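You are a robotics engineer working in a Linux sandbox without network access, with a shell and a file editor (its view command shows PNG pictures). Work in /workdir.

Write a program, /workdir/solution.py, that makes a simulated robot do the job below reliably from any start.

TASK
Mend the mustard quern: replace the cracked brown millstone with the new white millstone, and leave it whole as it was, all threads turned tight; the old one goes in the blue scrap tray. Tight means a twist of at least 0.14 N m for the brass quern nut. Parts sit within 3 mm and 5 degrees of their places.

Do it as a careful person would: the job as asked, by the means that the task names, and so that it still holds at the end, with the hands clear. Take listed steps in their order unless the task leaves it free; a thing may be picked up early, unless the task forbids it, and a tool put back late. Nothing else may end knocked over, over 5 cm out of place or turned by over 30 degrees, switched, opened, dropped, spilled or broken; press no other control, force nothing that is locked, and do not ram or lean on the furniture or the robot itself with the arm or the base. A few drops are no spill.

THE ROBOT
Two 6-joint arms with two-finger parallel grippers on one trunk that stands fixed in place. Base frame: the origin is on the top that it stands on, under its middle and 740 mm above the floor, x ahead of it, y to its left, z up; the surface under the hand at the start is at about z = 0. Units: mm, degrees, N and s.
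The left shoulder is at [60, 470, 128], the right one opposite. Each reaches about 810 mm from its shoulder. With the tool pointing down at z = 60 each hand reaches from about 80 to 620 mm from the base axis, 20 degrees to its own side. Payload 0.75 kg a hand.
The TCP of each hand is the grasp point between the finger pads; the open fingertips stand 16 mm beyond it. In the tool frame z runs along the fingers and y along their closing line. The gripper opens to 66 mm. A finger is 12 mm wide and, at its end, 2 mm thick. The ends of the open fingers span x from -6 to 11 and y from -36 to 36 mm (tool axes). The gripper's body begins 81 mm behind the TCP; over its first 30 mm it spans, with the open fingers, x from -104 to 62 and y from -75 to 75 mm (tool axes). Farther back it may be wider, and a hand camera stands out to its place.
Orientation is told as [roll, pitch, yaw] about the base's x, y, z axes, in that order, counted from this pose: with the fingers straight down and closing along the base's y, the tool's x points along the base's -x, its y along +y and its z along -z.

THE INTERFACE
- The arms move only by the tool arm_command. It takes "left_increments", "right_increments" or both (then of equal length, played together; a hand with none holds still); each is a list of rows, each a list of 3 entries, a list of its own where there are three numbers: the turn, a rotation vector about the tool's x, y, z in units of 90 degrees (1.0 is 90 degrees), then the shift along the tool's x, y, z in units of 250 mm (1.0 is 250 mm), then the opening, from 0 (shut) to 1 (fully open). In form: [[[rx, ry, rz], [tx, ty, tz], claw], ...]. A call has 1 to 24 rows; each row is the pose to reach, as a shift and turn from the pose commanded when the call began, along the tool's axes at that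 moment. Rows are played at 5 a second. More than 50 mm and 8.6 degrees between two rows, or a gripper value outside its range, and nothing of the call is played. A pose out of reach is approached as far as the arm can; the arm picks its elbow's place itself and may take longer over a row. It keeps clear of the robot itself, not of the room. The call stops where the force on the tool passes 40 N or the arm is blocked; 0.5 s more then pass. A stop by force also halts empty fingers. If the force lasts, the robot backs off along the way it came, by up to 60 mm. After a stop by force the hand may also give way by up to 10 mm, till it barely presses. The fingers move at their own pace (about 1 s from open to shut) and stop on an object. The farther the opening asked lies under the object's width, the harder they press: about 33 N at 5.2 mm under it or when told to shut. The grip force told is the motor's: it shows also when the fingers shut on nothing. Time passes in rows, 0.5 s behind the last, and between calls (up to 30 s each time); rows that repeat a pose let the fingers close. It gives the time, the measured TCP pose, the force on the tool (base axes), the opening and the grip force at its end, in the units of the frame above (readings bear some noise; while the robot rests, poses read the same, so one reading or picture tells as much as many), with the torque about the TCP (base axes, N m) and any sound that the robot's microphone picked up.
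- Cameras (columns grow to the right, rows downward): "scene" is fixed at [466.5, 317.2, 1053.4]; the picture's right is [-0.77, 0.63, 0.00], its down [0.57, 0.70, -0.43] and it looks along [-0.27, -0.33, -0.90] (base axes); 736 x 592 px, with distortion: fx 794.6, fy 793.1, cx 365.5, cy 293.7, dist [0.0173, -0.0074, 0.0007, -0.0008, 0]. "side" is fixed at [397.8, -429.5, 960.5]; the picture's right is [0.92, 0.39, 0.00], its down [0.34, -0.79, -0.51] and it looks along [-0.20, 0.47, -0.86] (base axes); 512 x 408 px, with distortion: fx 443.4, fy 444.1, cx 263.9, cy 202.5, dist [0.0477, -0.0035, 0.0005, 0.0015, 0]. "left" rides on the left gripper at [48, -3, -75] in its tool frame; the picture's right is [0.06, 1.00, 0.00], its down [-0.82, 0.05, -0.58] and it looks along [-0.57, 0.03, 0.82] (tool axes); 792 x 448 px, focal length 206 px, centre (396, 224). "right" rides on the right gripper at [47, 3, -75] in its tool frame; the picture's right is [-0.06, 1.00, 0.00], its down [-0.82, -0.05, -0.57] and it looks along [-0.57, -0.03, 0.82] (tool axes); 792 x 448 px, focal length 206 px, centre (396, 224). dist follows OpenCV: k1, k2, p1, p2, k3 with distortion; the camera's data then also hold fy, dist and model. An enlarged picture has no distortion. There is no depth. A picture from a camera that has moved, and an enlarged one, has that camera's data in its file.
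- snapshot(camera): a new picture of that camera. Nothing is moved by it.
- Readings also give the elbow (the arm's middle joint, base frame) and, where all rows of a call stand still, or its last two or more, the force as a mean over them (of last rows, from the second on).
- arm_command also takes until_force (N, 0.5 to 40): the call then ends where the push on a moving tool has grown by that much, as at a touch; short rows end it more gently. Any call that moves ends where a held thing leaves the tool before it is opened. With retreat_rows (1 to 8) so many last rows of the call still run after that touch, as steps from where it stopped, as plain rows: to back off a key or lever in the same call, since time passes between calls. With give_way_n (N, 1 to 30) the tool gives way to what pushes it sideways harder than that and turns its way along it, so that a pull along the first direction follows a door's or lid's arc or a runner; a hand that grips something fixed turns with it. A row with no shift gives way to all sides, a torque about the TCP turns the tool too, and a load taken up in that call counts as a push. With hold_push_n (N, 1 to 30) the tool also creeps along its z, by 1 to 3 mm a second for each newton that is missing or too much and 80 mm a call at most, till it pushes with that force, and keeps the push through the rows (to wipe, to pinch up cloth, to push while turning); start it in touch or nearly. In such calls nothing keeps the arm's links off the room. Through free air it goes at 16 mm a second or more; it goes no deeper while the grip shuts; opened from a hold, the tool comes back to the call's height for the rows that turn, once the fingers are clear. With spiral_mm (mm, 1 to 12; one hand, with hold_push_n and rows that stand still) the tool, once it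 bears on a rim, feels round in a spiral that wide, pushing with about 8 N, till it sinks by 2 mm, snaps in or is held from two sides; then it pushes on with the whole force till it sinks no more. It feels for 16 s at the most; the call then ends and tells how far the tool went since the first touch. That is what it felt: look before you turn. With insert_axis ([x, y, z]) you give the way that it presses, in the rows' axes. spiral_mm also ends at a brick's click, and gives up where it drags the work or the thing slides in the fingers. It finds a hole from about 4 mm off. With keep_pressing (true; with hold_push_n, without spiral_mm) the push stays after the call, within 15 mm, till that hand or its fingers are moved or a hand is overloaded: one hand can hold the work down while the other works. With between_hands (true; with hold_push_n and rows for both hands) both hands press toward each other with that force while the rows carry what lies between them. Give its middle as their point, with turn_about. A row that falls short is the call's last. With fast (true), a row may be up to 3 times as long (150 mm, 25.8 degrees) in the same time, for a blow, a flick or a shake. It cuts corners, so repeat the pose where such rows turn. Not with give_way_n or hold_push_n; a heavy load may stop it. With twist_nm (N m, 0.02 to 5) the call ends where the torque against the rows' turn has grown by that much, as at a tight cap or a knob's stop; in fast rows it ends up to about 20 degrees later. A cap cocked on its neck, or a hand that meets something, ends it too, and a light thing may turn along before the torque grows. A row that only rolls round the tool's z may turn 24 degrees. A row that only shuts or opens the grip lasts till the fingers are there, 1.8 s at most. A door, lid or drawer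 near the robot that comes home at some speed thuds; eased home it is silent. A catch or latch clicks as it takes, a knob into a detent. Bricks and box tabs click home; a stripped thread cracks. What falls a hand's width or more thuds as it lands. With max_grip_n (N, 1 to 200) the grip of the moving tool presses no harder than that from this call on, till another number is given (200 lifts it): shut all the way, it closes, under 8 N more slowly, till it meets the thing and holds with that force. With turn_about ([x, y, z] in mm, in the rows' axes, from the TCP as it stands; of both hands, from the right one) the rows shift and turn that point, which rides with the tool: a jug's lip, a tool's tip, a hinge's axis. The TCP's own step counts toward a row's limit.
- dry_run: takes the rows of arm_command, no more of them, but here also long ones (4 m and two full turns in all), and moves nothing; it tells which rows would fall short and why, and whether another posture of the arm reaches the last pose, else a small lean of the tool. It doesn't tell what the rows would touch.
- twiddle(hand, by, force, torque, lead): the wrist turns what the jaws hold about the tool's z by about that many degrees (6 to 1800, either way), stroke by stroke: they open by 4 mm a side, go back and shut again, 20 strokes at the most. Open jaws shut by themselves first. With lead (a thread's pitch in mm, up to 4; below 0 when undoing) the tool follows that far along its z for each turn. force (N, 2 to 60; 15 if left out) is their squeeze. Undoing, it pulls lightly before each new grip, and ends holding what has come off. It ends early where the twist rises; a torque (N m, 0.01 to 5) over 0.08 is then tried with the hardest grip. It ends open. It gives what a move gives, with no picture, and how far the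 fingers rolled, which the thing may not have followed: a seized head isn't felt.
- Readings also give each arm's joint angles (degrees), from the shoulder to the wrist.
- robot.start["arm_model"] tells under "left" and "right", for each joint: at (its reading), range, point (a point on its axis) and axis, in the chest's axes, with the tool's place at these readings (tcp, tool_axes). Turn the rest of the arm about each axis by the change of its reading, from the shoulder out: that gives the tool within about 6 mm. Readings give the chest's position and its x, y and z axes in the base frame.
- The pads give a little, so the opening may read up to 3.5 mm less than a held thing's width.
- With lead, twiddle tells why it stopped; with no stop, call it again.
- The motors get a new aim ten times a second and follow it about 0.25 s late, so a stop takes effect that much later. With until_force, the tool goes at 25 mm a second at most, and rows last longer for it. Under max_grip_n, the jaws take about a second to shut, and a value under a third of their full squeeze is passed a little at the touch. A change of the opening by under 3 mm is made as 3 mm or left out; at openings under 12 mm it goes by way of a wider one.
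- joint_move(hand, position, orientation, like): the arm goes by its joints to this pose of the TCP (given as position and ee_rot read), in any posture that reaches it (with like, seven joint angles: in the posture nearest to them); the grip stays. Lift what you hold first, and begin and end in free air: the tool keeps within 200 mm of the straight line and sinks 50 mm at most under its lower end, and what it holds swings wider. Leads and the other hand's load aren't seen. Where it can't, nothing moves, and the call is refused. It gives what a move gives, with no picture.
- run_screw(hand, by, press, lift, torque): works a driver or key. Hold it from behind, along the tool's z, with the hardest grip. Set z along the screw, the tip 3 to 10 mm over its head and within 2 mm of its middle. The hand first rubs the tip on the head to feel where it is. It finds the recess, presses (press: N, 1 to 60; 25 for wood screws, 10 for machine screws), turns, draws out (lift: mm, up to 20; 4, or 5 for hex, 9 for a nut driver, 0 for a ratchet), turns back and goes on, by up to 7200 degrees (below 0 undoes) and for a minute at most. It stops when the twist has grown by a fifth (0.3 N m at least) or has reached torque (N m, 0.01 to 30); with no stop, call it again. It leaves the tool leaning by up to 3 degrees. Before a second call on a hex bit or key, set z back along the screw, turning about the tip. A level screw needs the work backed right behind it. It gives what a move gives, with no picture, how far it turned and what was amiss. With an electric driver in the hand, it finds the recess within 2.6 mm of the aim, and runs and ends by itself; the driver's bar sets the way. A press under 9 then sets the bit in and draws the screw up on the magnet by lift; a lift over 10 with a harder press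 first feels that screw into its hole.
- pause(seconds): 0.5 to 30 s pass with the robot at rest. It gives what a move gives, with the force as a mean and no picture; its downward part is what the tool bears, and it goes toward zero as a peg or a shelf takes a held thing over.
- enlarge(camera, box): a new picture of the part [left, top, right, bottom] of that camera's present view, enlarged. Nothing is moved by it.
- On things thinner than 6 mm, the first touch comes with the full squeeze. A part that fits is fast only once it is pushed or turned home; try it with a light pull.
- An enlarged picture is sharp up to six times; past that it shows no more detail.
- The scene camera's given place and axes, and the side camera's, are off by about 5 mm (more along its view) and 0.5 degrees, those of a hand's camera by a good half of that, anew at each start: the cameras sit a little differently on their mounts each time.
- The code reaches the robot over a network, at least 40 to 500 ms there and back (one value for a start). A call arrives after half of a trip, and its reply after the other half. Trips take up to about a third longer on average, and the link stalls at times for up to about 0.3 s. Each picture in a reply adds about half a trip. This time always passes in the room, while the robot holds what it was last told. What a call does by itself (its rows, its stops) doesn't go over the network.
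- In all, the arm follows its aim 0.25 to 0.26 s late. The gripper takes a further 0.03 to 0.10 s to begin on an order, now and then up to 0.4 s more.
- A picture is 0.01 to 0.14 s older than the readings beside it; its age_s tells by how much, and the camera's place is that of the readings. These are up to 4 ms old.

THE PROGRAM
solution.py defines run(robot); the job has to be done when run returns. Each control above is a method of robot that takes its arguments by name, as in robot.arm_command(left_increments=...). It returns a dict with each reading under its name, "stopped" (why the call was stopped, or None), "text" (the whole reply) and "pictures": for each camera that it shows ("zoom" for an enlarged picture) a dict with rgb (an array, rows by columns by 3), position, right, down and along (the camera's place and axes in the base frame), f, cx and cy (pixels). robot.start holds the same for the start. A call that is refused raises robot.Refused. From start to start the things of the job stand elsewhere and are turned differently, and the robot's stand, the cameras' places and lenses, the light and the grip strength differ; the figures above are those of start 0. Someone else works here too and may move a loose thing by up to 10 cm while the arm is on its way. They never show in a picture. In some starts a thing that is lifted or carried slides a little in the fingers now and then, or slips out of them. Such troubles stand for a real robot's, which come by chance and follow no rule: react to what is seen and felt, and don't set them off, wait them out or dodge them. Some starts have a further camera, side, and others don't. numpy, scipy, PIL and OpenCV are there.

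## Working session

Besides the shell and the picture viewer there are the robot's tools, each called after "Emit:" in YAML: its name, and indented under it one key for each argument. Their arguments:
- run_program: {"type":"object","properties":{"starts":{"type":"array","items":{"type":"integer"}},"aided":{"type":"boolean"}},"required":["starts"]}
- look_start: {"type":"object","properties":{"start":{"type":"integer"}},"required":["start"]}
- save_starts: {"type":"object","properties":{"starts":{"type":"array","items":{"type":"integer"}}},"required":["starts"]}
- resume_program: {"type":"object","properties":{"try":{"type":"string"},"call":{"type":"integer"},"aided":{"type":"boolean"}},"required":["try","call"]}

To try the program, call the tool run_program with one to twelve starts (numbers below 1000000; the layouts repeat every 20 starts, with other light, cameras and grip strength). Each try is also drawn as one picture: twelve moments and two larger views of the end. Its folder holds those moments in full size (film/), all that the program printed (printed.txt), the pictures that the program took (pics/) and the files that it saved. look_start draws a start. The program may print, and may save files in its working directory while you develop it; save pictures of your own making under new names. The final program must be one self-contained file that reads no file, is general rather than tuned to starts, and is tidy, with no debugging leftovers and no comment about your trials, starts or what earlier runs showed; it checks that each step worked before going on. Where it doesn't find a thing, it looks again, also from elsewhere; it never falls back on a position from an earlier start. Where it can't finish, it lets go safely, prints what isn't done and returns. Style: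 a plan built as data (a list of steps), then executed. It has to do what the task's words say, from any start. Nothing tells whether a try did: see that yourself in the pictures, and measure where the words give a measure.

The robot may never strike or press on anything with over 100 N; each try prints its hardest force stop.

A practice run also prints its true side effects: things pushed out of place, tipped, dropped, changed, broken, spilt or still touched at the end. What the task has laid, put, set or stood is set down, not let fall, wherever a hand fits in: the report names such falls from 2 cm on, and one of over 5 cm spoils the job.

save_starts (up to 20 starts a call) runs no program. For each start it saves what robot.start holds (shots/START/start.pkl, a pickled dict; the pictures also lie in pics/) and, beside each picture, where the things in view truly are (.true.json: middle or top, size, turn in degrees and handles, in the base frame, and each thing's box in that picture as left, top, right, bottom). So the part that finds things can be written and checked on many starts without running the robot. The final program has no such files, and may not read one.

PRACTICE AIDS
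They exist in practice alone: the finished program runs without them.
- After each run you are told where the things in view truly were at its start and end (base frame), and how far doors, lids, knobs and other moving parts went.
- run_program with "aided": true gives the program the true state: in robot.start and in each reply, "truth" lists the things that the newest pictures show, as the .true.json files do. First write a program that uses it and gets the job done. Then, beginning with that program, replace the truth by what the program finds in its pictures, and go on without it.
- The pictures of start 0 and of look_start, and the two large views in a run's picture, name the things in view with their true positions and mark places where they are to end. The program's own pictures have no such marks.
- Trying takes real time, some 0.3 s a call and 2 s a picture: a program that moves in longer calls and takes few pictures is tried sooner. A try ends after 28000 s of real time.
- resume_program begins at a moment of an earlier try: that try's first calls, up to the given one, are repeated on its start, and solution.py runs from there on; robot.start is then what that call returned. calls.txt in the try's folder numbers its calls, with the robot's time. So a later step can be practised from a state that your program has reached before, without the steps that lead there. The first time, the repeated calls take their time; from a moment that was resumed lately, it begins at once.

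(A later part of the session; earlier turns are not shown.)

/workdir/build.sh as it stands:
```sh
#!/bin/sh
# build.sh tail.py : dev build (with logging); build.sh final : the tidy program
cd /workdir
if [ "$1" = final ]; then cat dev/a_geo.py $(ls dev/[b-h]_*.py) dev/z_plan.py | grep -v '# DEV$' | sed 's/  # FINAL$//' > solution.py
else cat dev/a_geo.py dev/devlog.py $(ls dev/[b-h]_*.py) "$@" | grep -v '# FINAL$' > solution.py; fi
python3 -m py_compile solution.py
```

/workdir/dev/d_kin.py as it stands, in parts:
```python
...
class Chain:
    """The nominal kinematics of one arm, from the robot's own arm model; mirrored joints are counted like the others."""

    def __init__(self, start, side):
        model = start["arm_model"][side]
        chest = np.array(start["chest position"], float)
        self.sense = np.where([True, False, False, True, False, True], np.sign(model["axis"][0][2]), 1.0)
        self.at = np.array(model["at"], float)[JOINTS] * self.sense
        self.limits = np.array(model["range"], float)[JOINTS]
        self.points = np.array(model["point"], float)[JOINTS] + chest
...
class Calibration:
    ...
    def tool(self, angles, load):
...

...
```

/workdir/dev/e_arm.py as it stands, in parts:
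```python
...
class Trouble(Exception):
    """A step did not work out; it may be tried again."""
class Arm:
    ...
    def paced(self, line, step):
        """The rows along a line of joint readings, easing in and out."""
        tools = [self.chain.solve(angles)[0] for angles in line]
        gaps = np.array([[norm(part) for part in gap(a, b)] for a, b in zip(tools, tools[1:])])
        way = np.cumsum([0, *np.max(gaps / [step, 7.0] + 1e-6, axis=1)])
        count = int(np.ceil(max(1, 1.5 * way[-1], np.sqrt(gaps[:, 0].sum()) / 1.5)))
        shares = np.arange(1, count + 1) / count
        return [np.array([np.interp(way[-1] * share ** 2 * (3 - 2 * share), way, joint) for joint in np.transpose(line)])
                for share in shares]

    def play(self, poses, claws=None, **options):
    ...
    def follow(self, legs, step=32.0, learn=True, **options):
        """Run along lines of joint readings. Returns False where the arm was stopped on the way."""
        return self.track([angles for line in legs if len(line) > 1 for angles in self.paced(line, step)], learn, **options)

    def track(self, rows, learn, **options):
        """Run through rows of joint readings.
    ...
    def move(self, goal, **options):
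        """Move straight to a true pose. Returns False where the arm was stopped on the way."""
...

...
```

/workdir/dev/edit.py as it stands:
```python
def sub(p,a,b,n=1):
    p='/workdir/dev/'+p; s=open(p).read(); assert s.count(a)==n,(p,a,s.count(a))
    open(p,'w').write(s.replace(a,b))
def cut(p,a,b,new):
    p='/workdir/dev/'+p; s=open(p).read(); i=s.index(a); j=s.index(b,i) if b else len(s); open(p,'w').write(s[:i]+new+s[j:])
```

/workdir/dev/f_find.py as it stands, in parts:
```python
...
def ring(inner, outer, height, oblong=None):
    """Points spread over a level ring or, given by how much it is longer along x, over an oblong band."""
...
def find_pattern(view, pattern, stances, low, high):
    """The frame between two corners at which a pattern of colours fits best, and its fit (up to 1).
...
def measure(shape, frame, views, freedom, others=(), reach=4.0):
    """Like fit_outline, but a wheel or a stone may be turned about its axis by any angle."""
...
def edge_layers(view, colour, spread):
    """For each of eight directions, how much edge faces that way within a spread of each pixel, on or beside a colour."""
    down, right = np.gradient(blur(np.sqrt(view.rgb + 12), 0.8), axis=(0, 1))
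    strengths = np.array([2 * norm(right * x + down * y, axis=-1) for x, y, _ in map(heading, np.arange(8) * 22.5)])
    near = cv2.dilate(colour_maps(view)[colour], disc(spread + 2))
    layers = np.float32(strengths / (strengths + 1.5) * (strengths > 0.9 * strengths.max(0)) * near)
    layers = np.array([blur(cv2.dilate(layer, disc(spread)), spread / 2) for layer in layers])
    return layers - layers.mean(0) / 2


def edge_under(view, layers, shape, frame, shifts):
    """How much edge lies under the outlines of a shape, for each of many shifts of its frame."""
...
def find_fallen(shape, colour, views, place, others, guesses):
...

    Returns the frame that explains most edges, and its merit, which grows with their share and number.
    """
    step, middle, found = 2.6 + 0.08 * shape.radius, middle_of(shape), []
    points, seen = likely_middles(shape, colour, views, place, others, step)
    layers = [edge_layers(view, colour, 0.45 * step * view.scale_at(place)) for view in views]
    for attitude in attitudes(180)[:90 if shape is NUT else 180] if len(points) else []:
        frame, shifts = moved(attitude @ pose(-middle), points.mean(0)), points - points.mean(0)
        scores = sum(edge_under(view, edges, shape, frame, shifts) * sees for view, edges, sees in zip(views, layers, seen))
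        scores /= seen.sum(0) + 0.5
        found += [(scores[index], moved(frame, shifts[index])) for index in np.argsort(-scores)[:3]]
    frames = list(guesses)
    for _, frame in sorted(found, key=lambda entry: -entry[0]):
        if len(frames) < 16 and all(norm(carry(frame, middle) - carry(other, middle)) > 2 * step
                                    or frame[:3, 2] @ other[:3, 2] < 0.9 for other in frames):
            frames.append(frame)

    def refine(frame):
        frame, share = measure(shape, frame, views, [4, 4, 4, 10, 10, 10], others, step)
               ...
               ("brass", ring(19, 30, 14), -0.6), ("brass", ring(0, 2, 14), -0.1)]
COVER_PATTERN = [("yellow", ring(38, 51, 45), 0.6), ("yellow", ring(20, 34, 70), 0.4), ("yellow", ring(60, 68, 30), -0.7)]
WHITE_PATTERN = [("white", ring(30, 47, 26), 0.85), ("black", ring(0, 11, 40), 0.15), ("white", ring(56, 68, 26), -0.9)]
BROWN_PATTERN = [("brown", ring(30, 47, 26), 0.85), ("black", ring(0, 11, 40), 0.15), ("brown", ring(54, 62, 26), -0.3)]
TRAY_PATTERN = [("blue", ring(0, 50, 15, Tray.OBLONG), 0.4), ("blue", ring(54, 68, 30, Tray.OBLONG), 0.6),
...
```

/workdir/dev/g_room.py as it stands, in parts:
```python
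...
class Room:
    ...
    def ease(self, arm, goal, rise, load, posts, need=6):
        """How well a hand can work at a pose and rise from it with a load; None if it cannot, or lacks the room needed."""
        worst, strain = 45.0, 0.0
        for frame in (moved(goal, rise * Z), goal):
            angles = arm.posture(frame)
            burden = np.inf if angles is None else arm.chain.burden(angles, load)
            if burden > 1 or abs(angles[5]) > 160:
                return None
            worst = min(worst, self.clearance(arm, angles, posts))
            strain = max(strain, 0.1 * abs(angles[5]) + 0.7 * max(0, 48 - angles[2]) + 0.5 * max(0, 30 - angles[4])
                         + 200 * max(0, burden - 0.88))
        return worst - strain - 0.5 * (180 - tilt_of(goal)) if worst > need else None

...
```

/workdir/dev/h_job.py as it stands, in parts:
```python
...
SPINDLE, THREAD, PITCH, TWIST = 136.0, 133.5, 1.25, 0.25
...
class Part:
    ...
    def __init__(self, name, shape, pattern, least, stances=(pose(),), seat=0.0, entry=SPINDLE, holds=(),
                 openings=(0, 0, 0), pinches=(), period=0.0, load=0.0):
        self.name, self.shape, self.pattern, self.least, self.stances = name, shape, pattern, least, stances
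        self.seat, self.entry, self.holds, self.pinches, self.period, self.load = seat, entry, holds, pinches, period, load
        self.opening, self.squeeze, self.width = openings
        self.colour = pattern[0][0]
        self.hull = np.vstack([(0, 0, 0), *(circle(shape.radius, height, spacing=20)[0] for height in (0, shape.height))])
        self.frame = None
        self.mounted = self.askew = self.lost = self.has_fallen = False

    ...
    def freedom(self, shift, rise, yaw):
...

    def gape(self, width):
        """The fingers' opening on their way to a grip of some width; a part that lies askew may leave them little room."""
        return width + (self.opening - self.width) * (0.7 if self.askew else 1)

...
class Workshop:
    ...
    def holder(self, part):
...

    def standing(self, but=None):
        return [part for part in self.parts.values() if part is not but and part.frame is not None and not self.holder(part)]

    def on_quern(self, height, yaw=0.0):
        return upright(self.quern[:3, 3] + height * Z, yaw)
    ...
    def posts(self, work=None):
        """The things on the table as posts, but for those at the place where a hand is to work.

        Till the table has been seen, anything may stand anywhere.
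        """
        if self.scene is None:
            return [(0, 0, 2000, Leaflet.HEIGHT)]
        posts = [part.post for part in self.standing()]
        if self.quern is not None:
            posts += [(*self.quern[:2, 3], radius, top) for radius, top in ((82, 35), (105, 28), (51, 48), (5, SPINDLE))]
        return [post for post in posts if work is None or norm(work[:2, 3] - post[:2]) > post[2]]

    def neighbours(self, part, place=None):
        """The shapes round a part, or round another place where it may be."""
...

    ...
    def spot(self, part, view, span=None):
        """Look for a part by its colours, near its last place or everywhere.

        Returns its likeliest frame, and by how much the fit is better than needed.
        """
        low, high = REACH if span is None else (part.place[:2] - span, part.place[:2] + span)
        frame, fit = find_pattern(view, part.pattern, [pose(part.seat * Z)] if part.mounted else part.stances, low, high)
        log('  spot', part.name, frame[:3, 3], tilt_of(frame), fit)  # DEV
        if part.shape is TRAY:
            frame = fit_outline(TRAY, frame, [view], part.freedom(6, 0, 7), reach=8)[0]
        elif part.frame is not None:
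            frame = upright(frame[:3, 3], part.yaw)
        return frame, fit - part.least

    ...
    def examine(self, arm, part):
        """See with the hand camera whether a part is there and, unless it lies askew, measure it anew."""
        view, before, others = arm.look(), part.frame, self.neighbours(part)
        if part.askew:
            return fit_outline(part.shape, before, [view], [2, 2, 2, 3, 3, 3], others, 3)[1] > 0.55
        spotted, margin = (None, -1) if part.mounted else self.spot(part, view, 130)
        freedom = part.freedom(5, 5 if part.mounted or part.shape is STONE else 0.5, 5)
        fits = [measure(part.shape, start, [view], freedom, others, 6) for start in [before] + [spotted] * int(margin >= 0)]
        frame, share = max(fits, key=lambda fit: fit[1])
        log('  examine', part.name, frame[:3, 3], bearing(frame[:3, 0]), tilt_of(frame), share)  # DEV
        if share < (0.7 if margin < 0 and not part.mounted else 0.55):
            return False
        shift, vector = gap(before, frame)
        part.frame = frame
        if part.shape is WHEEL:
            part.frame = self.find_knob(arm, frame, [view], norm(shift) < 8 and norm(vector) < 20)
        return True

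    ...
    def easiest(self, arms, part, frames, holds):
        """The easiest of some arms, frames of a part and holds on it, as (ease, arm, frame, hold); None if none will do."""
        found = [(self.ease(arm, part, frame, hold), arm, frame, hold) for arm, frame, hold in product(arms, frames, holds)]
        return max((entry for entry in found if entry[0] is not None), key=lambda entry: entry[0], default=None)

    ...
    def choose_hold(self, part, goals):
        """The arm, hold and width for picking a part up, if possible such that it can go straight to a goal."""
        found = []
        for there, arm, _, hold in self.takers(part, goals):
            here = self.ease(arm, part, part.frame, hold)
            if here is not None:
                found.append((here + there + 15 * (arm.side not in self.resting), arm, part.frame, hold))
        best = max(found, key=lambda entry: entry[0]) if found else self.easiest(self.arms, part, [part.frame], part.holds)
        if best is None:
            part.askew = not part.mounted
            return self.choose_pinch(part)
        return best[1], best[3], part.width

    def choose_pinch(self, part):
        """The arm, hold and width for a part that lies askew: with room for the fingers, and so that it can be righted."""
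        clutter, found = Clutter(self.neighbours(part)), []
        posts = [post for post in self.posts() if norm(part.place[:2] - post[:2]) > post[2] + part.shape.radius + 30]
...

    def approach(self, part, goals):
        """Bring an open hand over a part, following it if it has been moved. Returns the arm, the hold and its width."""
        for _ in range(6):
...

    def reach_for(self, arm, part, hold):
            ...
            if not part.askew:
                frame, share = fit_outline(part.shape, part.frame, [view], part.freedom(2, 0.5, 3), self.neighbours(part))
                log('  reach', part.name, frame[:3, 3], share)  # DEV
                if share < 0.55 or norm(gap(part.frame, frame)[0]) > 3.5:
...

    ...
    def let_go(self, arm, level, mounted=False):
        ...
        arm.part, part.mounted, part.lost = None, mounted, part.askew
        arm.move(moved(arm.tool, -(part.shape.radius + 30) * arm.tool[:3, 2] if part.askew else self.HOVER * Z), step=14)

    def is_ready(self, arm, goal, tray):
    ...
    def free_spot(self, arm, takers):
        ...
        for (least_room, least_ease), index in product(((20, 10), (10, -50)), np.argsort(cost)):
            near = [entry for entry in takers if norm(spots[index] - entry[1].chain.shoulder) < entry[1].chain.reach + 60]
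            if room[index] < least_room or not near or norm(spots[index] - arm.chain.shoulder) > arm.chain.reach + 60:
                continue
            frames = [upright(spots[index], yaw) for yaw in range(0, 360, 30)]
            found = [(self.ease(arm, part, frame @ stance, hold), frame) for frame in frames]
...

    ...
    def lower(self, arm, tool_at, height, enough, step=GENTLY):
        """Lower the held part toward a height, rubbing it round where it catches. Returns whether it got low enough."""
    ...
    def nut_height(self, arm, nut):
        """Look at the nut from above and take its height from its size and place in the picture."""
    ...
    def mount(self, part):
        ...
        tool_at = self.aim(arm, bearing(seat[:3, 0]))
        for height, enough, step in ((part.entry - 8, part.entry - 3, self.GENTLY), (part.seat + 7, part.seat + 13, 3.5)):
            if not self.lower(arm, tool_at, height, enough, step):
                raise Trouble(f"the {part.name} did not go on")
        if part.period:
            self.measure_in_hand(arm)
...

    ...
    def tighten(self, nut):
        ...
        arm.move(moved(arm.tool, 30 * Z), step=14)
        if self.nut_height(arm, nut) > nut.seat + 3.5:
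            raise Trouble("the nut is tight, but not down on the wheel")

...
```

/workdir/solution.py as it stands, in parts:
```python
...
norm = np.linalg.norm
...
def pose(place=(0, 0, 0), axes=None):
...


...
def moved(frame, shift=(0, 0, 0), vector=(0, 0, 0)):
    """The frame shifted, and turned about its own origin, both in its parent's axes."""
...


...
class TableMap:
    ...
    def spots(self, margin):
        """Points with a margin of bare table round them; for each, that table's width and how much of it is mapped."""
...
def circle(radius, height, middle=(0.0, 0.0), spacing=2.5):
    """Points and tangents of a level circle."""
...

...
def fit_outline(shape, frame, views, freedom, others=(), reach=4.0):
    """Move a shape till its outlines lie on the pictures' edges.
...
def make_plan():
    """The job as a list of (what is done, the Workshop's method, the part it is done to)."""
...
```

```bash
cd /workdir; python3 - <<'EOF'
exec(open('/workdir/dev/edit.py').read())
sub('d_kin.py','''"""The nominal kinematics of one arm, from the robot's own arm model; mirrored joints are counted like the others."""''','''"""The nominal kinematics of one arm, from the robot's own arm model; mirrored joints count like the others."""''')
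sub('e_arm.py','''        shares = np.arange(1, count + 1) / count
        return [np.array([np.interp(way[-1] * share ** 2 * (3 - 2 * share), way, joint) for joint in np.transpose(line)])
                for share in shares]
''','''        shares = np.arange(1, count + 1) / count
        stations = way[-1] * shares ** 2 * (3 - 2 * shares)
        return list(np.transpose([np.interp(stations, way, joint) for joint in np.transpose(line)]))
''')
sub('e_arm.py','''        return self.track([angles for line in legs if len(line) > 1 for angles in self.paced(line, step)], learn, **options)
''','''        rows = [angles for line in legs if len(line) > 1 for angles in self.paced(line, step)]
        return self.track(rows, learn, **options)
''')
sub('f_find.py','''"""For each of eight directions, how much edge faces that way within a spread of each pixel, on or beside a colour."""''','''"""For each of eight directions, how much edge faces that way within a spread of each pixel, at a colour."""''')
sub('f_find.py','''        scores = sum(edge_under(view, edges, shape, frame, shifts) * sees for view, edges, sees in zip(views, layers, seen))
''','''        scores = sum(edge_under(view, edges, shape, frame, shifts) * sees
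                     for view, edges, sees in zip(views, layers, seen))
''')
sub('f_find.py','''COVER_PATTERN = [("yellow", ring(38, 51, 45), 0.6), ("yellow", ring(20, 34, 70), 0.4), ("yellow", ring(60, 68, 30), -0.7)]
''','''COVER_PATTERN = [("yellow", ring(38, 51, 45), 0.6), ("yellow", ring(20, 34, 70), 0.4),
                 ("yellow", ring(60, 68, 30), -0.7)]
''')
sub('g_room.py','''"""How well a hand can work at a pose and rise from it with a load; None if it cannot, or lacks the room needed."""''','''"""How well a hand can work at a pose and rise from it with a load; None if it cannot, or lacks the room."""''')
sub('h_job.py','''        self.seat, self.entry, self.holds, self.pinches, self.period, self.load = seat, entry, holds, pinches, period, load
''','''        self.seat, self.entry, self.period, self.load = seat, entry, period, load
        self.holds, self.pinches = holds, pinches
''')
sub('h_job.py','''        self.hull = np.vstack([(0, 0, 0), *(circle(shape.radius, height, spacing=20)[0] for height in (0, shape.height))])
''','''        self.hull = np.vstack([(0, 0, 0), *(circle(shape.radius, level, spacing=20)[0] for level in (0, shape.height))])
''')
sub('h_job.py','''"""The fingers' opening on their way to a grip of some width; a part that lies askew may leave them little room."""''','''"""The fingers' opening on their way to a grip of some width; a part that lies askew leaves less room."""''')
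sub('h_job.py','''        return [part for part in self.parts.values() if part is not but and part.frame is not None and not self.holder(part)]
''','''        return [part for part in self.parts.values()
                if part is not but and part.frame is not None and not self.holder(part)]
''')
sub('h_job.py','''            posts += [(*self.quern[:2, 3], radius, top) for radius, top in ((82, 35), (105, 28), (51, 48), (5, SPINDLE))]
''','''            posts += [(*self.quern[:2, 3], *tier) for tier in ((82, 35), (105, 28), (51, 48), (5, SPINDLE))]
''')
sub('h_job.py','''        frame, fit = find_pattern(view, part.pattern, [pose(part.seat * Z)] if part.mounted else part.stances, low, high)
''','''        stances = [pose(part.seat * Z)] if part.mounted else part.stances
        frame, fit = find_pattern(view, part.pattern, stances, low, high)
''')
sub('h_job.py','''        fits = [measure(part.shape, start, [view], freedom, others, 6) for start in [before] + [spotted] * int(margin >= 0)]
        frame, share = max(fits, key=lambda fit: fit[1])
''','''        starts = [before] if margin < 0 else [before, spotted]
        frame, share = max((measure(part.shape, start, [view], freedom, others, 6) for start in starts),
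                           key=lambda fit: fit[1])
''')
sub('h_job.py','''        """The easiest of some arms, frames of a part and holds on it, as (ease, arm, frame, hold); None if none will do."""
        found = [(self.ease(arm, part, frame, hold), arm, frame, hold) for arm, frame, hold in product(arms, frames, holds)]
''','''        """The easiest of some arms, frames of a part and holds on it, as (ease, arm, frame, hold), or None."""
        found = [(self.ease(arm, part, frame, hold), arm, frame, hold)
                 for arm, frame, hold in product(arms, frames, holds)]
''')
sub('h_job.py','''        best = max(found, key=lambda entry: entry[0]) if found else self.easiest(self.arms, part, [part.frame], part.holds)
''','''        best = max(found, key=lambda entry: entry[0], default=None)
        best = best or self.easiest(self.arms, part, [part.frame], part.holds)
''')
sub('h_job.py','''"""The arm, hold and width for a part that lies askew: with room for the fingers, and so that it can be righted."""''','''"""The arm, hold and width for a part that lies askew: with room for the fingers, and fit to right it."""''')
sub('h_job.py','''"""Bring an open hand over a part, following it if it has been moved. Returns the arm, the hold and its width."""''','''"""Bring an open hand over a part, following it if it has been moved. Returns the arm, hold and width."""''')
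sub('h_job.py','''                frame, share = fit_outline(part.shape, part.frame, [view], part.freedom(2, 0.5, 3), self.neighbours(part))
''','''                freedom = part.freedom(2, 0.5, 3)
                frame, share = fit_outline(part.shape, part.frame, [view], freedom, self.neighbours(part))
''')
sub('h_job.py','''        arm.move(moved(arm.tool, -(part.shape.radius + 30) * arm.tool[:3, 2] if part.askew else self.HOVER * Z), step=14)
''','''        away = -(part.shape.radius + 30) * arm.tool[:3, 2] if part.askew else self.HOVER * Z
        arm.move(moved(arm.tool, away), step=14)
''')
sub('h_job.py','''            near = [entry for entry in takers if norm(spots[index] - entry[1].chain.shoulder) < entry[1].chain.reach + 60]
            if room[index] < least_room or not near or norm(spots[index] - arm.chain.shoulder) > arm.chain.reach + 60:
                continue
''','''            close = [each for each in self.arms if norm(spots[index] - each.chain.shoulder) < each.chain.reach + 60]
            near = [entry for entry in takers if entry[1] in close]
            if room[index] < least_room or not near or arm not in close:
                continue
''')
sub('h_job.py','''        for height, enough, step in ((part.entry - 8, part.entry - 3, self.GENTLY), (part.seat + 7, part.seat + 13, 3.5)):
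            if not self.lower(arm, tool_at, height, enough, step):
                raise Trouble(f"the {part.name} did not go on")
''','''        if not (self.lower(arm, tool_at, part.entry - 8, part.entry - 3)
                and self.lower(arm, tool_at, part.seat + 7, part.seat + 13, 3.5)):
            raise Trouble(f"the {part.name} did not go on")
''')
EOF
./build.sh final; awk 'length>120 {print FNR": "length": "$0}' solution.py; cp solution.py dev/fallback_v4.py.txt; python3 -c "
import solution; print(len(solution.make_plan()))"
```

```text
13
```

Emit:
run_program:
  starts: [380,381,382,383,384,385,386,387,388,389,390,391]

```text
start 380: the program ran to its end; ended at 659 s after 310 calls; force stops 0; side effects: none; picture: runs/063_start380/film.png
truly, at the start (base frame, mm): new white millstone middle [147.0, -279.0, 21.0], turned 156.0 degrees; yellow stone cover middle [182.0, -70.0, 73.0], turned 90.0 degrees; red hand wheel middle [182.0, -69.0, 122.0], turned 90.0 degrees; brass quern nut middle [182.0, -70.0, 133.0], turned 90.0 degrees; cracked brown millstone middle [182.0, -70.0, 69.0], turned 90.0 degrees; quern scrap top [233.0, 105.0, 4.0], turned 60.0 degrees
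truly, at the end (base frame, mm): new white millstone middle [182.0, -70.0, 69.0], turned 150.0 degrees; yellow stone cover middle [182.0, -71.0, 73.0], turned 90.0 degrees; red hand wheel middle [181.0, -69.0, 122.0], turned 90.0 degrees; brass quern nut middle [182.0, -70.0, 133.0], turned -104.0 degrees; cracked brown millstone middle [234.0, 104.0, 25.0], turned 120.0 degrees; quern scrap top [233.0, 105.0, 4.0], turned 60.0 degrees
put the cracked millstone in the scrap tray: the cracked millstone slipped out of the fingers
The quern is mended.

start 381: the program ran to its end; ended at 660 s after 315 calls; force stops 0; side effects: none; picture: runs/063_start381/film.png
truly, at the start (base frame, mm): new white millstone middle [349.0, 152.0, 21.0], turned -33.0 degrees; yellow stone cover middle [268.0, -80.0, 73.0], turned -90.0 degrees; red hand wheel middle [268.0, -81.0, 122.0], turned -90.0 degrees; brass quern nut middle [268.0, -80.0, 133.0], turned -90.0 degrees; cracked brown millstone middle [268.0, -80.0, 69.0], turned -90.0 degrees; quern scrap top [312.0, -268.0, 4.0], turned -67.0 degrees; blue scrap tray middle [312.0, -268.0, 15.0], turned -67.0 degrees; quern leaflet middle [579.0, -53.0, 133.0], turned -99.0 degrees
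truly, at the end (base frame, mm): new white millstone middle [268.0, -80.0, 69.0], turned -30.0 degrees; yellow stone cover middle [269.0, -80.0, 73.0], turned -90.0 degrees; red hand wheel middle [268.0, -82.0, 122.0], turned -90.0 degrees; brass quern nut middle [268.0, -80.0, 133.0], turned 65.0 degrees; cracked brown millstone middle [313.0, -270.0, 25.0], turned -120.0 degrees; quern scrap top [312.0, -268.0, 4.0], turned -67.0 degrees; blue scrap tray middle [312.0, -268.0, 15.0], turned -67.0 degrees
put the white millstone on: the white millstone slipped out of the fingers
The quern is mended.

start 382: the program ran to its end; ended at 646 s after 279 calls; force stops 0; side effects: none; picture: runs/063_start382/film.png
truly, at the start (base frame, mm): new white millstone middle [290.0, 202.0, 21.0], turned -172.0 degrees; yellow stone cover middle [218.0, 70.0, 73.0], turned -90.0 degrees; red hand wheel middle [218.0, 69.0, 122.0], turned -90.0 degrees; brass quern nut middle [218.0, 70.0, 133.0], turned -90.0 degrees; cracked brown millstone middle [218.0, 70.0, 69.0], turned -90.0 degrees; quern scrap top [185.0, -180.0, 4.0], turned -110.0 degrees; quern leaflet middle [483.0, 87.0, 133.0], turned -88.0 degrees; blue scrap tray middle [185.0, -180.0, 15.0], turned -110.0 degrees
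truly, at the end (base frame, mm): new white millstone middle [219.0, 70.0, 69.0], turned -150.0 degrees; yellow stone cover middle [218.0, 71.0, 73.0], turned -90.0 degrees; red hand wheel middle [218.0, 69.0, 122.0], turned -91.0 degrees; brass quern nut middle [218.0, 70.0, 133.0], turned -74.0 degrees; cracked brown millstone middle [185.0, -178.0, 25.0], turned -89.0 degrees; quern scrap top [185.0, -180.0, 4.0], turned -110.0 degrees; blue scrap tray middle [185.0, -180.0, 15.0], turned -110.0 degrees
The quern is mended.

start 383: the program ran to its end; ended at 662 s after 308 calls; force stops 0; side effects: none; picture: runs/063_start383/film.png
truly, at the start (base frame, mm): new white millstone middle [218.0, 174.0, 21.0], turned 178.0 degrees; yellow stone cover middle [168.0, 20.0, 73.0], turned -90.0 degrees; red hand wheel middle [168.0, 19.0, 122.0], turned -90.0 degrees; brass quern nut middle [168.0, 20.0, 133.0], turned -90.0 degrees; cracked brown millstone middle [168.0, 20.0, 69.0], turned -90.0 degrees; quern scrap top [197.0, -165.0, 4.0], turned -77.0 degrees; quern leaflet middle [444.0, -103.0, 133.0], turned -88.0 degrees; blue scrap tray middle [197.0, -165.0, 15.0], turned -77.0 degrees
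truly, at the end (base frame, mm): new white millstone middle [168.0, 20.0, 69.0], turned 149.0 degrees; yellow stone cover middle [167.0, 20.0, 73.0], turned -90.0 degrees; red hand wheel middle [168.0, 19.0, 122.0], turned -91.0 degrees; brass quern nut middle [168.0, 20.0, 133.0], turned 92.0 degrees; cracked brown millstone middle [199.0, -164.0, 25.0], turned -120.0 degrees; quern scrap top [197.0, -165.0, 4.0], turned -77.0 degrees; quern leaflet middle [444.0, -103.0, 133.0], turned -88.0 degrees; blue scrap tray middle [197.0, -165.0, 15.0], turned -77.0 degrees
turn the nut tight: the nut is tight, but not down on the wheel
The quern is mended.

start 384: the program ran to its end; ended at 654 s after 284 calls; force stops 0; side effects: none; picture: runs/063_start384/film.png
truly, at the start (base frame, mm): new white millstone middle [35.0, -167.0, 21.0], turned 101.0 degrees; yellow stone cover middle [182.0, -70.0, 73.0], turned 90.0 degrees; red hand wheel middle [182.0, -69.0, 122.0], turned 90.0 degrees; brass quern nut middle [182.0, -70.0, 133.0], turned 90.0 degrees; quern scrap top [248.0, 138.0, 4.0], turned 91.0 degrees
truly, at the end (base frame, mm): new white millstone middle [182.0, -69.0, 69.0], turned 151.0 degrees; yellow stone cover middle [183.0, -70.0, 73.0], turned 89.0 degrees; red hand wheel middle [182.0, -69.0, 122.0], turned 90.0 degrees; brass quern nut middle [182.0, -70.0, 133.0], turned 165.0 degrees; cracked brown millstone middle [248.0, 137.0, 25.0], turned 119.0 degrees; quern scrap top [248.0, 138.0, 4.0], turned 91.0 degrees; blue scrap tray middle [248.0, 138.0, 15.0], turned 91.0 degrees
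The quern is mended.

start 385: the program ran to its end; ended at 684 s after 300 calls; force stops 0; side effects: none; picture: runs/063_start385/film.png
truly, at the start (base frame, mm): new white millstone middle [7.0, -184.0, 21.0], turned 152.0 degrees; yellow stone cover middle [132.0, -20.0, 73.0], turned 90.0 degrees; red hand wheel middle [132.0, -19.0, 122.0], turned 90.0 degrees; brass quern nut middle [132.0, -20.0, 133.0], turned 90.0 degrees; cracked brown millstone middle [132.0, -20.0, 69.0], turned 90.0 degrees; quern scrap top [246.0, 202.0, 4.0], turned 95.0 degrees; blue scrap tray middle [246.0, 202.0, 15.0], turned 95.0 degrees
truly, at the end (base frame, mm): new white millstone middle [132.0, -20.0, 69.0], turned -150.0 degrees; yellow stone cover middle [131.0, -19.0, 73.0], turned 90.0 degrees; red hand wheel middle [132.0, -19.0, 122.0], turned 91.0 degrees; brass quern nut middle [132.0, -20.0, 133.0], turned 133.0 degrees; cracked brown millstone middle [244.0, 203.0, 25.0], turned 60.0 degrees; quern scrap top [246.0, 202.0, 4.0], turned 95.0 degrees; blue scrap tray middle [246.0, 202.0, 15.0], turned 95.0 degrees
The quern is mended.

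start 386: the program ran to its end; ended at 758 s after 409 calls; force stops 0; side effects: none; picture: runs/063_start386/film.png
truly, at the start (base frame, mm): new white millstone middle [126.0, -197.0, 21.0], turned 79.0 degrees; yellow stone cover middle [132.0, 30.0, 73.0], turned 90.0 degrees; red hand wheel middle [132.0, 31.0, 122.0], turned 90.0 degrees; brass quern nut middle [132.0, 30.0, 133.0], turned 90.0 degrees; cracked brown millstone middle [132.0, 30.0, 69.0], turned 90.0 degrees; quern scrap top [83.0, 235.0, 4.0], turned 87.0 degrees; blue scrap tray middle [83.0, 235.0, 15.0], turned 87.0 degrees
truly, at the end (base frame, mm): new white millstone middle [132.0, 30.0, 69.0], turned 28.0 degrees; yellow stone cover middle [132.0, 31.0, 73.0], turned 90.0 degrees; red hand wheel middle [132.0, 31.0, 122.0], turned 91.0 degrees; brass quern nut middle [132.0, 30.0, 133.0], turned 90.0 degrees; cracked brown millstone middle [81.0, 235.0, 25.0], turned 1.0 degrees; quern scrap top [83.0, 235.0, 4.0], turned 87.0 degrees
The quern is mended.

start 387: the program ran to its end; ended at 710 s after 335 calls; force stops 0; side effects: none; picture: runs/063_start387/film.png
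truly, at the start (base frame, mm): new white millstone middle [167.0, -207.0, 21.0], turned -41.0 degrees; yellow stone cover middle [132.0, 30.0, 73.0], turned 90.0 degrees; red hand wheel middle [132.0, 31.0, 122.0], turned 90.0 degrees; brass quern nut middle [132.0, 30.0, 133.0], turned 90.0 degrees; cracked brown millstone middle [132.0, 30.0, 69.0], turned 90.0 degrees; quern scrap top [72.0, 237.0, 4.0], turned 101.0 degrees; blue scrap tray middle [72.0, 237.0, 15.0], turned 101.0 degrees
truly, at the end (base frame, mm): new white millstone middle [132.0, 29.0, 69.0], turned -91.0 degrees; yellow stone cover middle [133.0, 28.0, 73.0], turned 90.0 degrees; red hand wheel middle [132.0, 31.0, 122.0], turned 91.0 degrees; brass quern nut middle [132.0, 30.0, 133.0], turned 176.0 degrees; cracked brown millstone middle [79.0, 240.0, 25.0], turned 29.0 degrees; quern scrap top [72.0, 236.0, 4.0], turned 101.0 degrees
The quern is mended.

start 388: the program ran to its end; ended at 604 s after 293 calls; force stops 0; side effects: none; picture: runs/063_start388/film.png
truly, at the start (base frame, mm): new white millstone middle [308.0, 224.0, 21.0], turned -36.0 degrees; yellow stone cover middle [168.0, 20.0, 73.0], turned -90.0 degrees; red hand wheel middle [168.0, 19.0, 122.0], turned -90.0 degrees; brass quern nut middle [168.0, 20.0, 133.0], turned -90.0 degrees; cracked brown millstone middle [168.0, 20.0, 69.0], turned -90.0 degrees; quern scrap top [293.0, -185.0, 4.0], turned -76.0 degrees; blue scrap tray middle [293.0, -185.0, 15.0], turned -76.0 degrees; quern leaflet middle [536.0, -33.0, 133.0], turned -100.0 degrees
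truly, at the end (base frame, mm): new white millstone middle [168.0, 21.0, 69.0], turned -32.0 degrees; yellow stone cover middle [168.0, 20.0, 73.0], turned -90.0 degrees; red hand wheel middle [168.0, 18.0, 122.0], turned -91.0 degrees; brass quern nut middle [168.0, 20.0, 133.0], turned 9.0 degrees; cracked brown millstone middle [293.0, -185.0, 25.0], turned -120.0 degrees; quern scrap top [293.0, -185.0, 4.0], turned -76.0 degrees; blue scrap tray middle [293.0, -185.0, 15.0], turned -76.0 degrees
The quern is mended.

start 389: the program ran to its end; ended at 657 s after 301 calls; force stops 0; side effects: none; picture: runs/063_start389/film.png
truly, at the start (base frame, mm): new white millstone middle [255.0, 183.0, 21.0], turned -106.0 degrees; yellow stone cover middle [218.0, -30.0, 73.0], turned -90.0 degrees; red hand wheel middle [218.0, -31.0, 122.0], turned -90.0 degrees; brass quern nut middle [218.0, -30.0, 133.0], turned -90.0 degrees; cracked brown millstone middle [218.0, -30.0, 69.0], turned -90.0 degrees; quern scrap top [243.0, -224.0, 4.0], turned -109.0 degrees; blue scrap tray middle [243.0, -224.0, 15.0], turned -109.0 degrees; quern leaflet middle [529.0, -40.0, 133.0], turned -70.0 degrees
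truly, at the end (base frame, mm): new white millstone middle [217.0, -30.0, 69.0], turned -90.0 degrees; yellow stone cover middle [216.0, -29.0, 73.0], turned -90.0 degrees; red hand wheel middle [218.0, -31.0, 122.0], turned -90.0 degrees; brass quern nut middle [218.0, -30.0, 133.0], turned -39.0 degrees; cracked brown millstone middle [242.0, -222.0, 25.0], turned -90.0 degrees; quern scrap top [243.0, -224.0, 4.0], turned -109.0 degrees; blue scrap tray middle [243.0, -224.0, 15.0], turned -109.0 degrees
The quern is mended.

start 390: the program ran to its end; ended at 669 s after 299 calls; force stops 0; side effects: none; picture: runs/063_start390/film.png
truly, at the start (base frame, mm): new white millstone middle [164.0, 179.0, 21.0], turned 97.0 degrees; yellow stone cover middle [268.0, 20.0, 73.0], turned -90.0 degrees; red hand wheel middle [268.0, 19.0, 122.0], turned -90.0 degrees; brass quern nut middle [268.0, 20.0, 133.0], turned -90.0 degrees; cracked brown millstone middle [268.0, 20.0, 69.0], turned -90.0 degrees; quern scrap top [278.0, -178.0, 4.0], turned -91.0 degrees; blue scrap tray middle [278.0, -178.0, 15.0], turned -91.0 degrees; quern leaflet middle [526.0, 138.0, 133.0], turned -102.0 degrees
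truly, at the end (base frame, mm): new white millstone middle [268.0, 19.0, 69.0], turned 90.0 degrees; yellow stone cover middle [268.0, 20.0, 73.0], turned -89.0 degrees; red hand wheel middle [268.0, 18.0, 122.0], turned -90.0 degrees; brass quern nut middle [268.0, 20.0, 133.0], turned -21.0 degrees; cracked brown millstone middle [279.0, -177.0, 25.0], turned -91.0 degrees; quern scrap top [278.0, -177.0, 4.0], turned -91.0 degrees; blue scrap tray middle [278.0, -177.0, 15.0], turned -91.0 degrees; quern leaflet middle [526.0, 138.0, 133.0], turned -102.0 degrees
The quern is mended.

start 391: the program ran to its end; ended at 710 s after 337 calls; force stops 0; side effects: none; picture: runs/063_start391/film.png
truly, at the start (base frame, mm): new white millstone middle [212.0, 221.0, 21.0], turned -50.0 degrees; yellow stone cover middle [268.0, -80.0, 73.0], turned -90.0 degrees; red hand wheel middle [268.0, -81.0, 122.0], turned -90.0 degrees; brass quern nut middle [268.0, -80.0, 133.0], turned -90.0 degrees; cracked brown millstone middle [268.0, -80.0, 69.0], turned -90.0 degrees; quern scrap top [230.0, -239.0, 4.0], turned -95.0 degrees; blue scrap tray middle [230.0, -239.0, 15.0], turned -95.0 degrees; quern leaflet middle [565.0, -31.0, 133.0], turned -76.0 degrees
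truly, at the end (base frame, mm): new white millstone middle [268.0, -80.0, 69.0], turned -90.0 degrees; yellow stone cover middle [270.0, -79.0, 73.0], turned -90.0 degrees; red hand wheel middle [268.0, -81.0, 122.0], turned -91.0 degrees; brass quern nut middle [268.0, -80.0, 133.0], turned -134.0 degrees; cracked brown millstone middle [233.0, -237.0, 25.0], turned -120.0 degrees; quern scrap top [230.0, -238.0, 4.0], turned -95.0 degrees; blue scrap tray middle [230.0, -238.0, 15.0], turned -95.0 degrees
take the hand wheel off: the hand wheel slipped out of the fingers
The quern is mended.
```

```bash
cd /workdir; ls runs/063_start383 runs/063_start383/pics | head -40; tail -60 runs/063_start383/calls.txt | cut -c1-220
```

```text
runs/063_start383:
calls.txt
film
film.png
pics
printed.txt
solution.py

runs/063_start383/pics:
000_left.json
000_left.png
000_right.json
000_right.png
000_scene.json
000_scene.png
000_side.json
000_side.png
005_left.json
005_left.png
006_right.json
006_right.png
007_scene.json
007_scene.png
008_zoom.json
008_zoom.png
009_zoom.json
009_zoom.png
010_zoom.json
010_zoom.png
011_zoom.json
011_zoom.png
014_left.json
014_left.png
018_left.json
018_left.png
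022_left.json
022_left.png
026_left.json
026_left.png
029_left.json
249 507.1 s arm_command
250 508.1 s arm_command
251 509.0 s arm_command
252 510.2 s arm_command
253 515.8 s arm_command
254 521.3 s arm_command
255 524.2 s arm_command
256 524.3 s snapshot
257 527.1 s arm_command
258 528.8 s arm_command
259 533.8 s arm_command
260 536.9 s arm_command
261 538.3 s arm_command
262 543.1 s arm_command
263 546.2 s arm_command
264 547.7 s arm_command
265 552.5 s arm_command
266 556.4 s arm_command
267 557.9 s arm_command
268 563.1 s arm_command
269 567.0 s arm_command
270 568.5 s arm_command
271 573.3 s arm_command
272 577.2 s arm_command
273 578.8 s arm_command
274 583.6 s arm_command
275 586.7 s arm_command
276 588.2 s arm_command
277 593.0 s arm_command
278 596.7 s arm_command
279 598.2 s arm_command
280 603.4 s arm_command
281 606.5 s arm_command
282 608.0 s arm_command
283 612.1 s arm_command
284 613.8 s arm_command
285 615.4 s arm_command
286 617.1 s arm_command
287 618.8 s arm_command
288 620.4 s arm_command
289 622.1 s arm_command
290 624.0 s arm_command
291 625.6 s arm_command
292 627.2 s arm_command
293 628.5 s arm_command
294 630.6 s arm_command
295 630.8 s snapshot
296 636.8 s arm_command
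297 641.1 s arm_command
298 641.3 s snapshot
299 644.0 s arm_command
300 645.5 s arm_command
301 647.1 s arm_command
302 648.8 s arm_command
303 650.4 s arm_command
304 651.7 s arm_command
305 653.7 s arm_command
306 653.9 s snapshot
307 659.8 s arm_command
308 661.7 s arm_command
```

View /workdir/runs/063_start383/film.png

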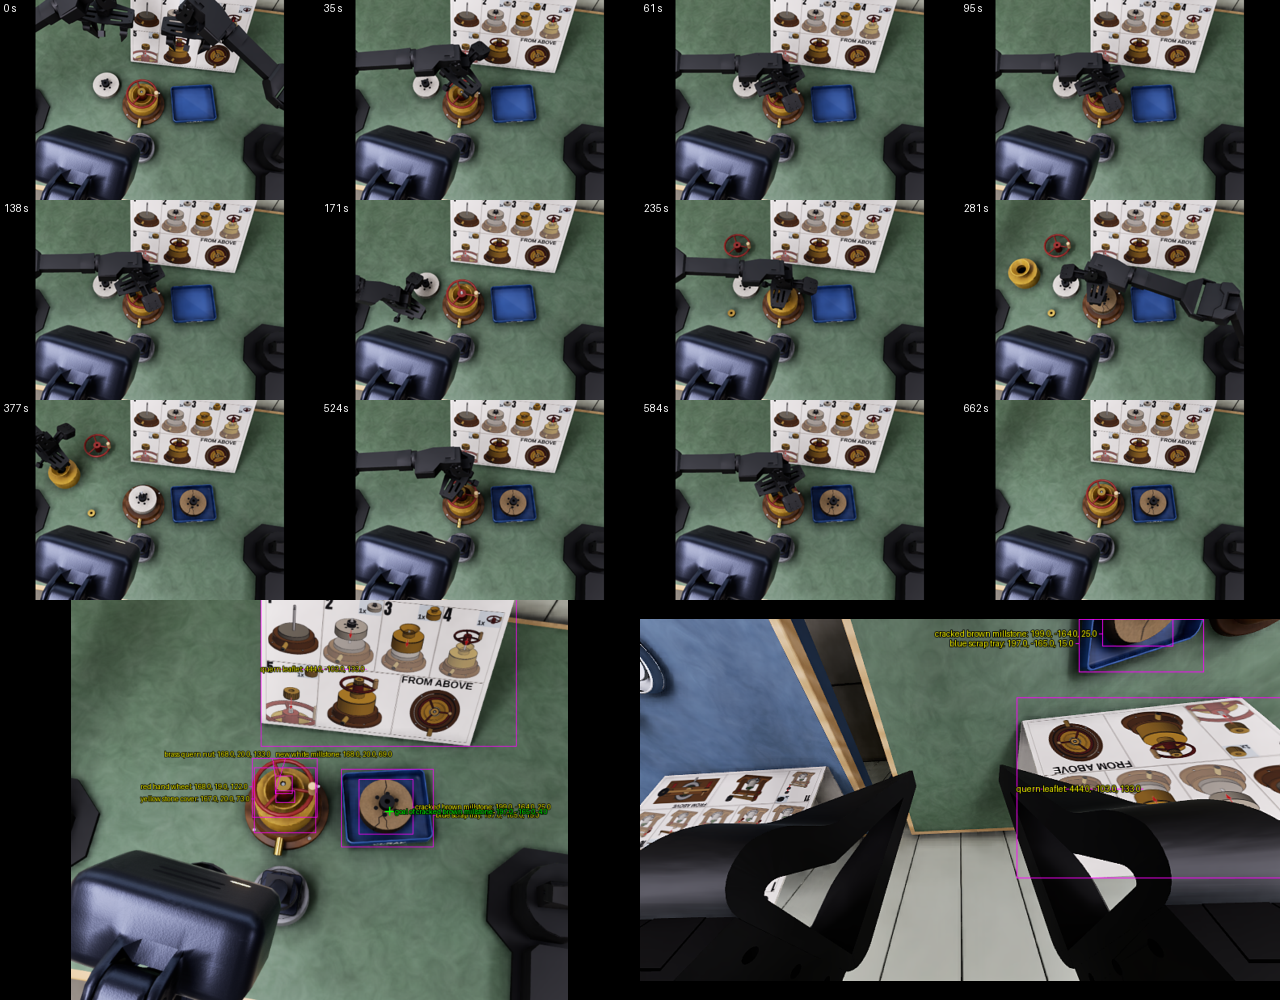

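```bash
cd /workdir; python3 - <<'EOF'
from PIL import Image
ims=[Image.open(f'runs/063_start383/pics/{n}_left.png').crop((296,100,496,300)).resize((600,600),Image.BICUBIC) for n in (295,306)]
o=Image.new('RGB',(1200,600)); [o.paste(i,(600*k,0)) for k,i in enumerate(ims)]; o.save('/tmp/o.png')
EOF
cat runs/063_start383/pics/295_left.json; echo; cat runs/063_start383/pics/306_left.json; echo; grep -h "nut seen" runs/06[012]_*/log.txt | awk 'NR%3==0' | cut -c1-100 | tail -48
```

```text
  nut seen [  0.09  -0.2  126.46] 126.01 0.93
  nut seen [ -0.03   0.19 126.53] 126.05 0.97
  nut seen [  0.74   1.02 127.99] 126.0 0.93
  nut seen [ -1.04   0.07 128.12] 126.03 0.98
  nut seen [  0.18   1.   127.94] 126.11 0.97
  nut seen [ -0.83  -0.33 127.51] 126.21 0.95
  nut seen [ -0.24  -1.06 134.89] 132.84 0.98
  nut seen [  1.11  -0.15 134.47] 132.74 0.97
  nut seen [  0.65   0.01 133.85] 132.74 0.97
  nut seen [  0.62  -0.6  134.56] 132.81 1.0
  nut seen [  1.07  -0.97 134.95] 132.81 0.97
  nut seen [ -1.02  -0.72 134.52] 132.74 0.92
  nut seen [  1.02  -0.26 134.56] 132.74 0.95
  nut seen [ -1.37  -1.39 135.29] 132.74 0.93
  nut seen [  0.7    0.2  134.22] 132.74 1.0
  nut seen [  1.13  -0.19 134.5 ] 132.74 0.93
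  nut seen [ -0.97  -0.8  134.57] 132.74 0.94
  nut seen [ -0.51  -0.66 133.68] 132.74 0.91
  nut seen [ -0.23   0.64 127.44] 126.0 0.92
  nut seen [  0.5    0.74 127.2 ] 126.0 0.99
  nut seen [  0.47   0.53 126.55] 126.0 0.93
  nut seen [  0.66   0.77 127.19] 126.0 0.81
  nut seen [ -0.33   0.37 126.74] 126.0 0.91
  nut seen [ -0.84   0.69 128.19] 126.0 0.94
  nut seen [  0.76  -0.03 127.33] 126.0 0.96
  nut seen [ -0.53   0.45 127.29] 126.0 0.94
  nut seen [  0.62   0.13 127.48] 126.0 0.97
  nut seen [  0.43   0.83 127.23] 126.0 0.95
  nut seen [ -0.82   1.27 128.19] 126.0 0.98
  nut seen [ -0.65   0.67 127.68] 126.0 0.99
  nut seen [ -0.06   0.76 127.24] 126.0 0.95
  nut seen [ -0.39   0.89 127.49] 126.0 0.94
  nut seen [ -0.94   1.18 128.04] 126.0 0.96
  nut seen [  1.18  -0.16 127.77] 126.0 0.93Traceback (most recent call last):
  File "<stdin>", line 2, in <module>
    fp = builtins.open(filename, "rb")
FileNotFoundError: [Errno 2] No such file or directory: 'runs/063_start383/pics/295_left.png'
cat: runs/063_start383/pics/295_left.json: No such file or directory
cat: runs/063_start383/pics/306_left.json: No such file or directory
```

View /tmp/o.png

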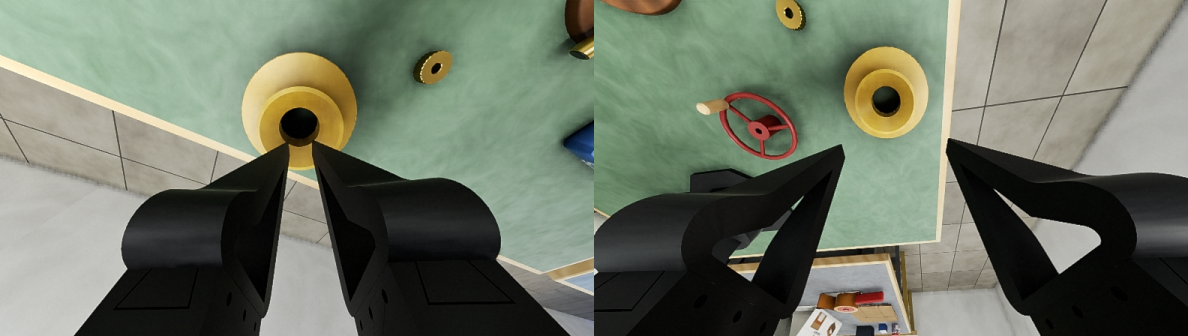

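```bash
cd /workdir; ls runs/063_start383/pics | tail -12; grep -h "nut seen" runs/0[56]*/log.txt | python3 -c "
import sys,re,numpy as np
v=np.array([[float(x) for x in re.findall(r'-?\d+\.?\d*',l)] for l in sys.stdin if len(re.findall(r'-?\d+\.?\d*',l))==5])
for name,m in (('seated',v[:,3]<126.5),('high',v[:,3]>131)):
    d=v[m,2]-v[m,3]; print(name,m.sum(),np.percentile(d,[0,5,50,95,99,100]).round(2))
"
```

```text
288_left.json
288_left.png
289_zoom.json
289_zoom.png
298_left.json
298_left.png
340_left.json
340_left.png
343_left.json
343_left.png
352_left.json
352_left.png
seated 147 [-0.48  0.59  1.51  2.31  2.57  2.89]
high 74 [0.16 0.7  1.52 2.54 2.68 2.69]
```

```bash
cd /workdir; python3 - <<'EOF'
exec(open('/workdir/dev/edit.py').read())
sub('h_job.py','self.nut_height(arm, nut) > nut.seat + 3.5','self.nut_height(arm, nut) > nut.seat + 4.5')
EOF
./build.sh dev/z_plan.py; df -h /workdir | tail -1; du -sh runs
```

```text
/dev/vda        252G   22G   60G  27% /
21G	runs
```

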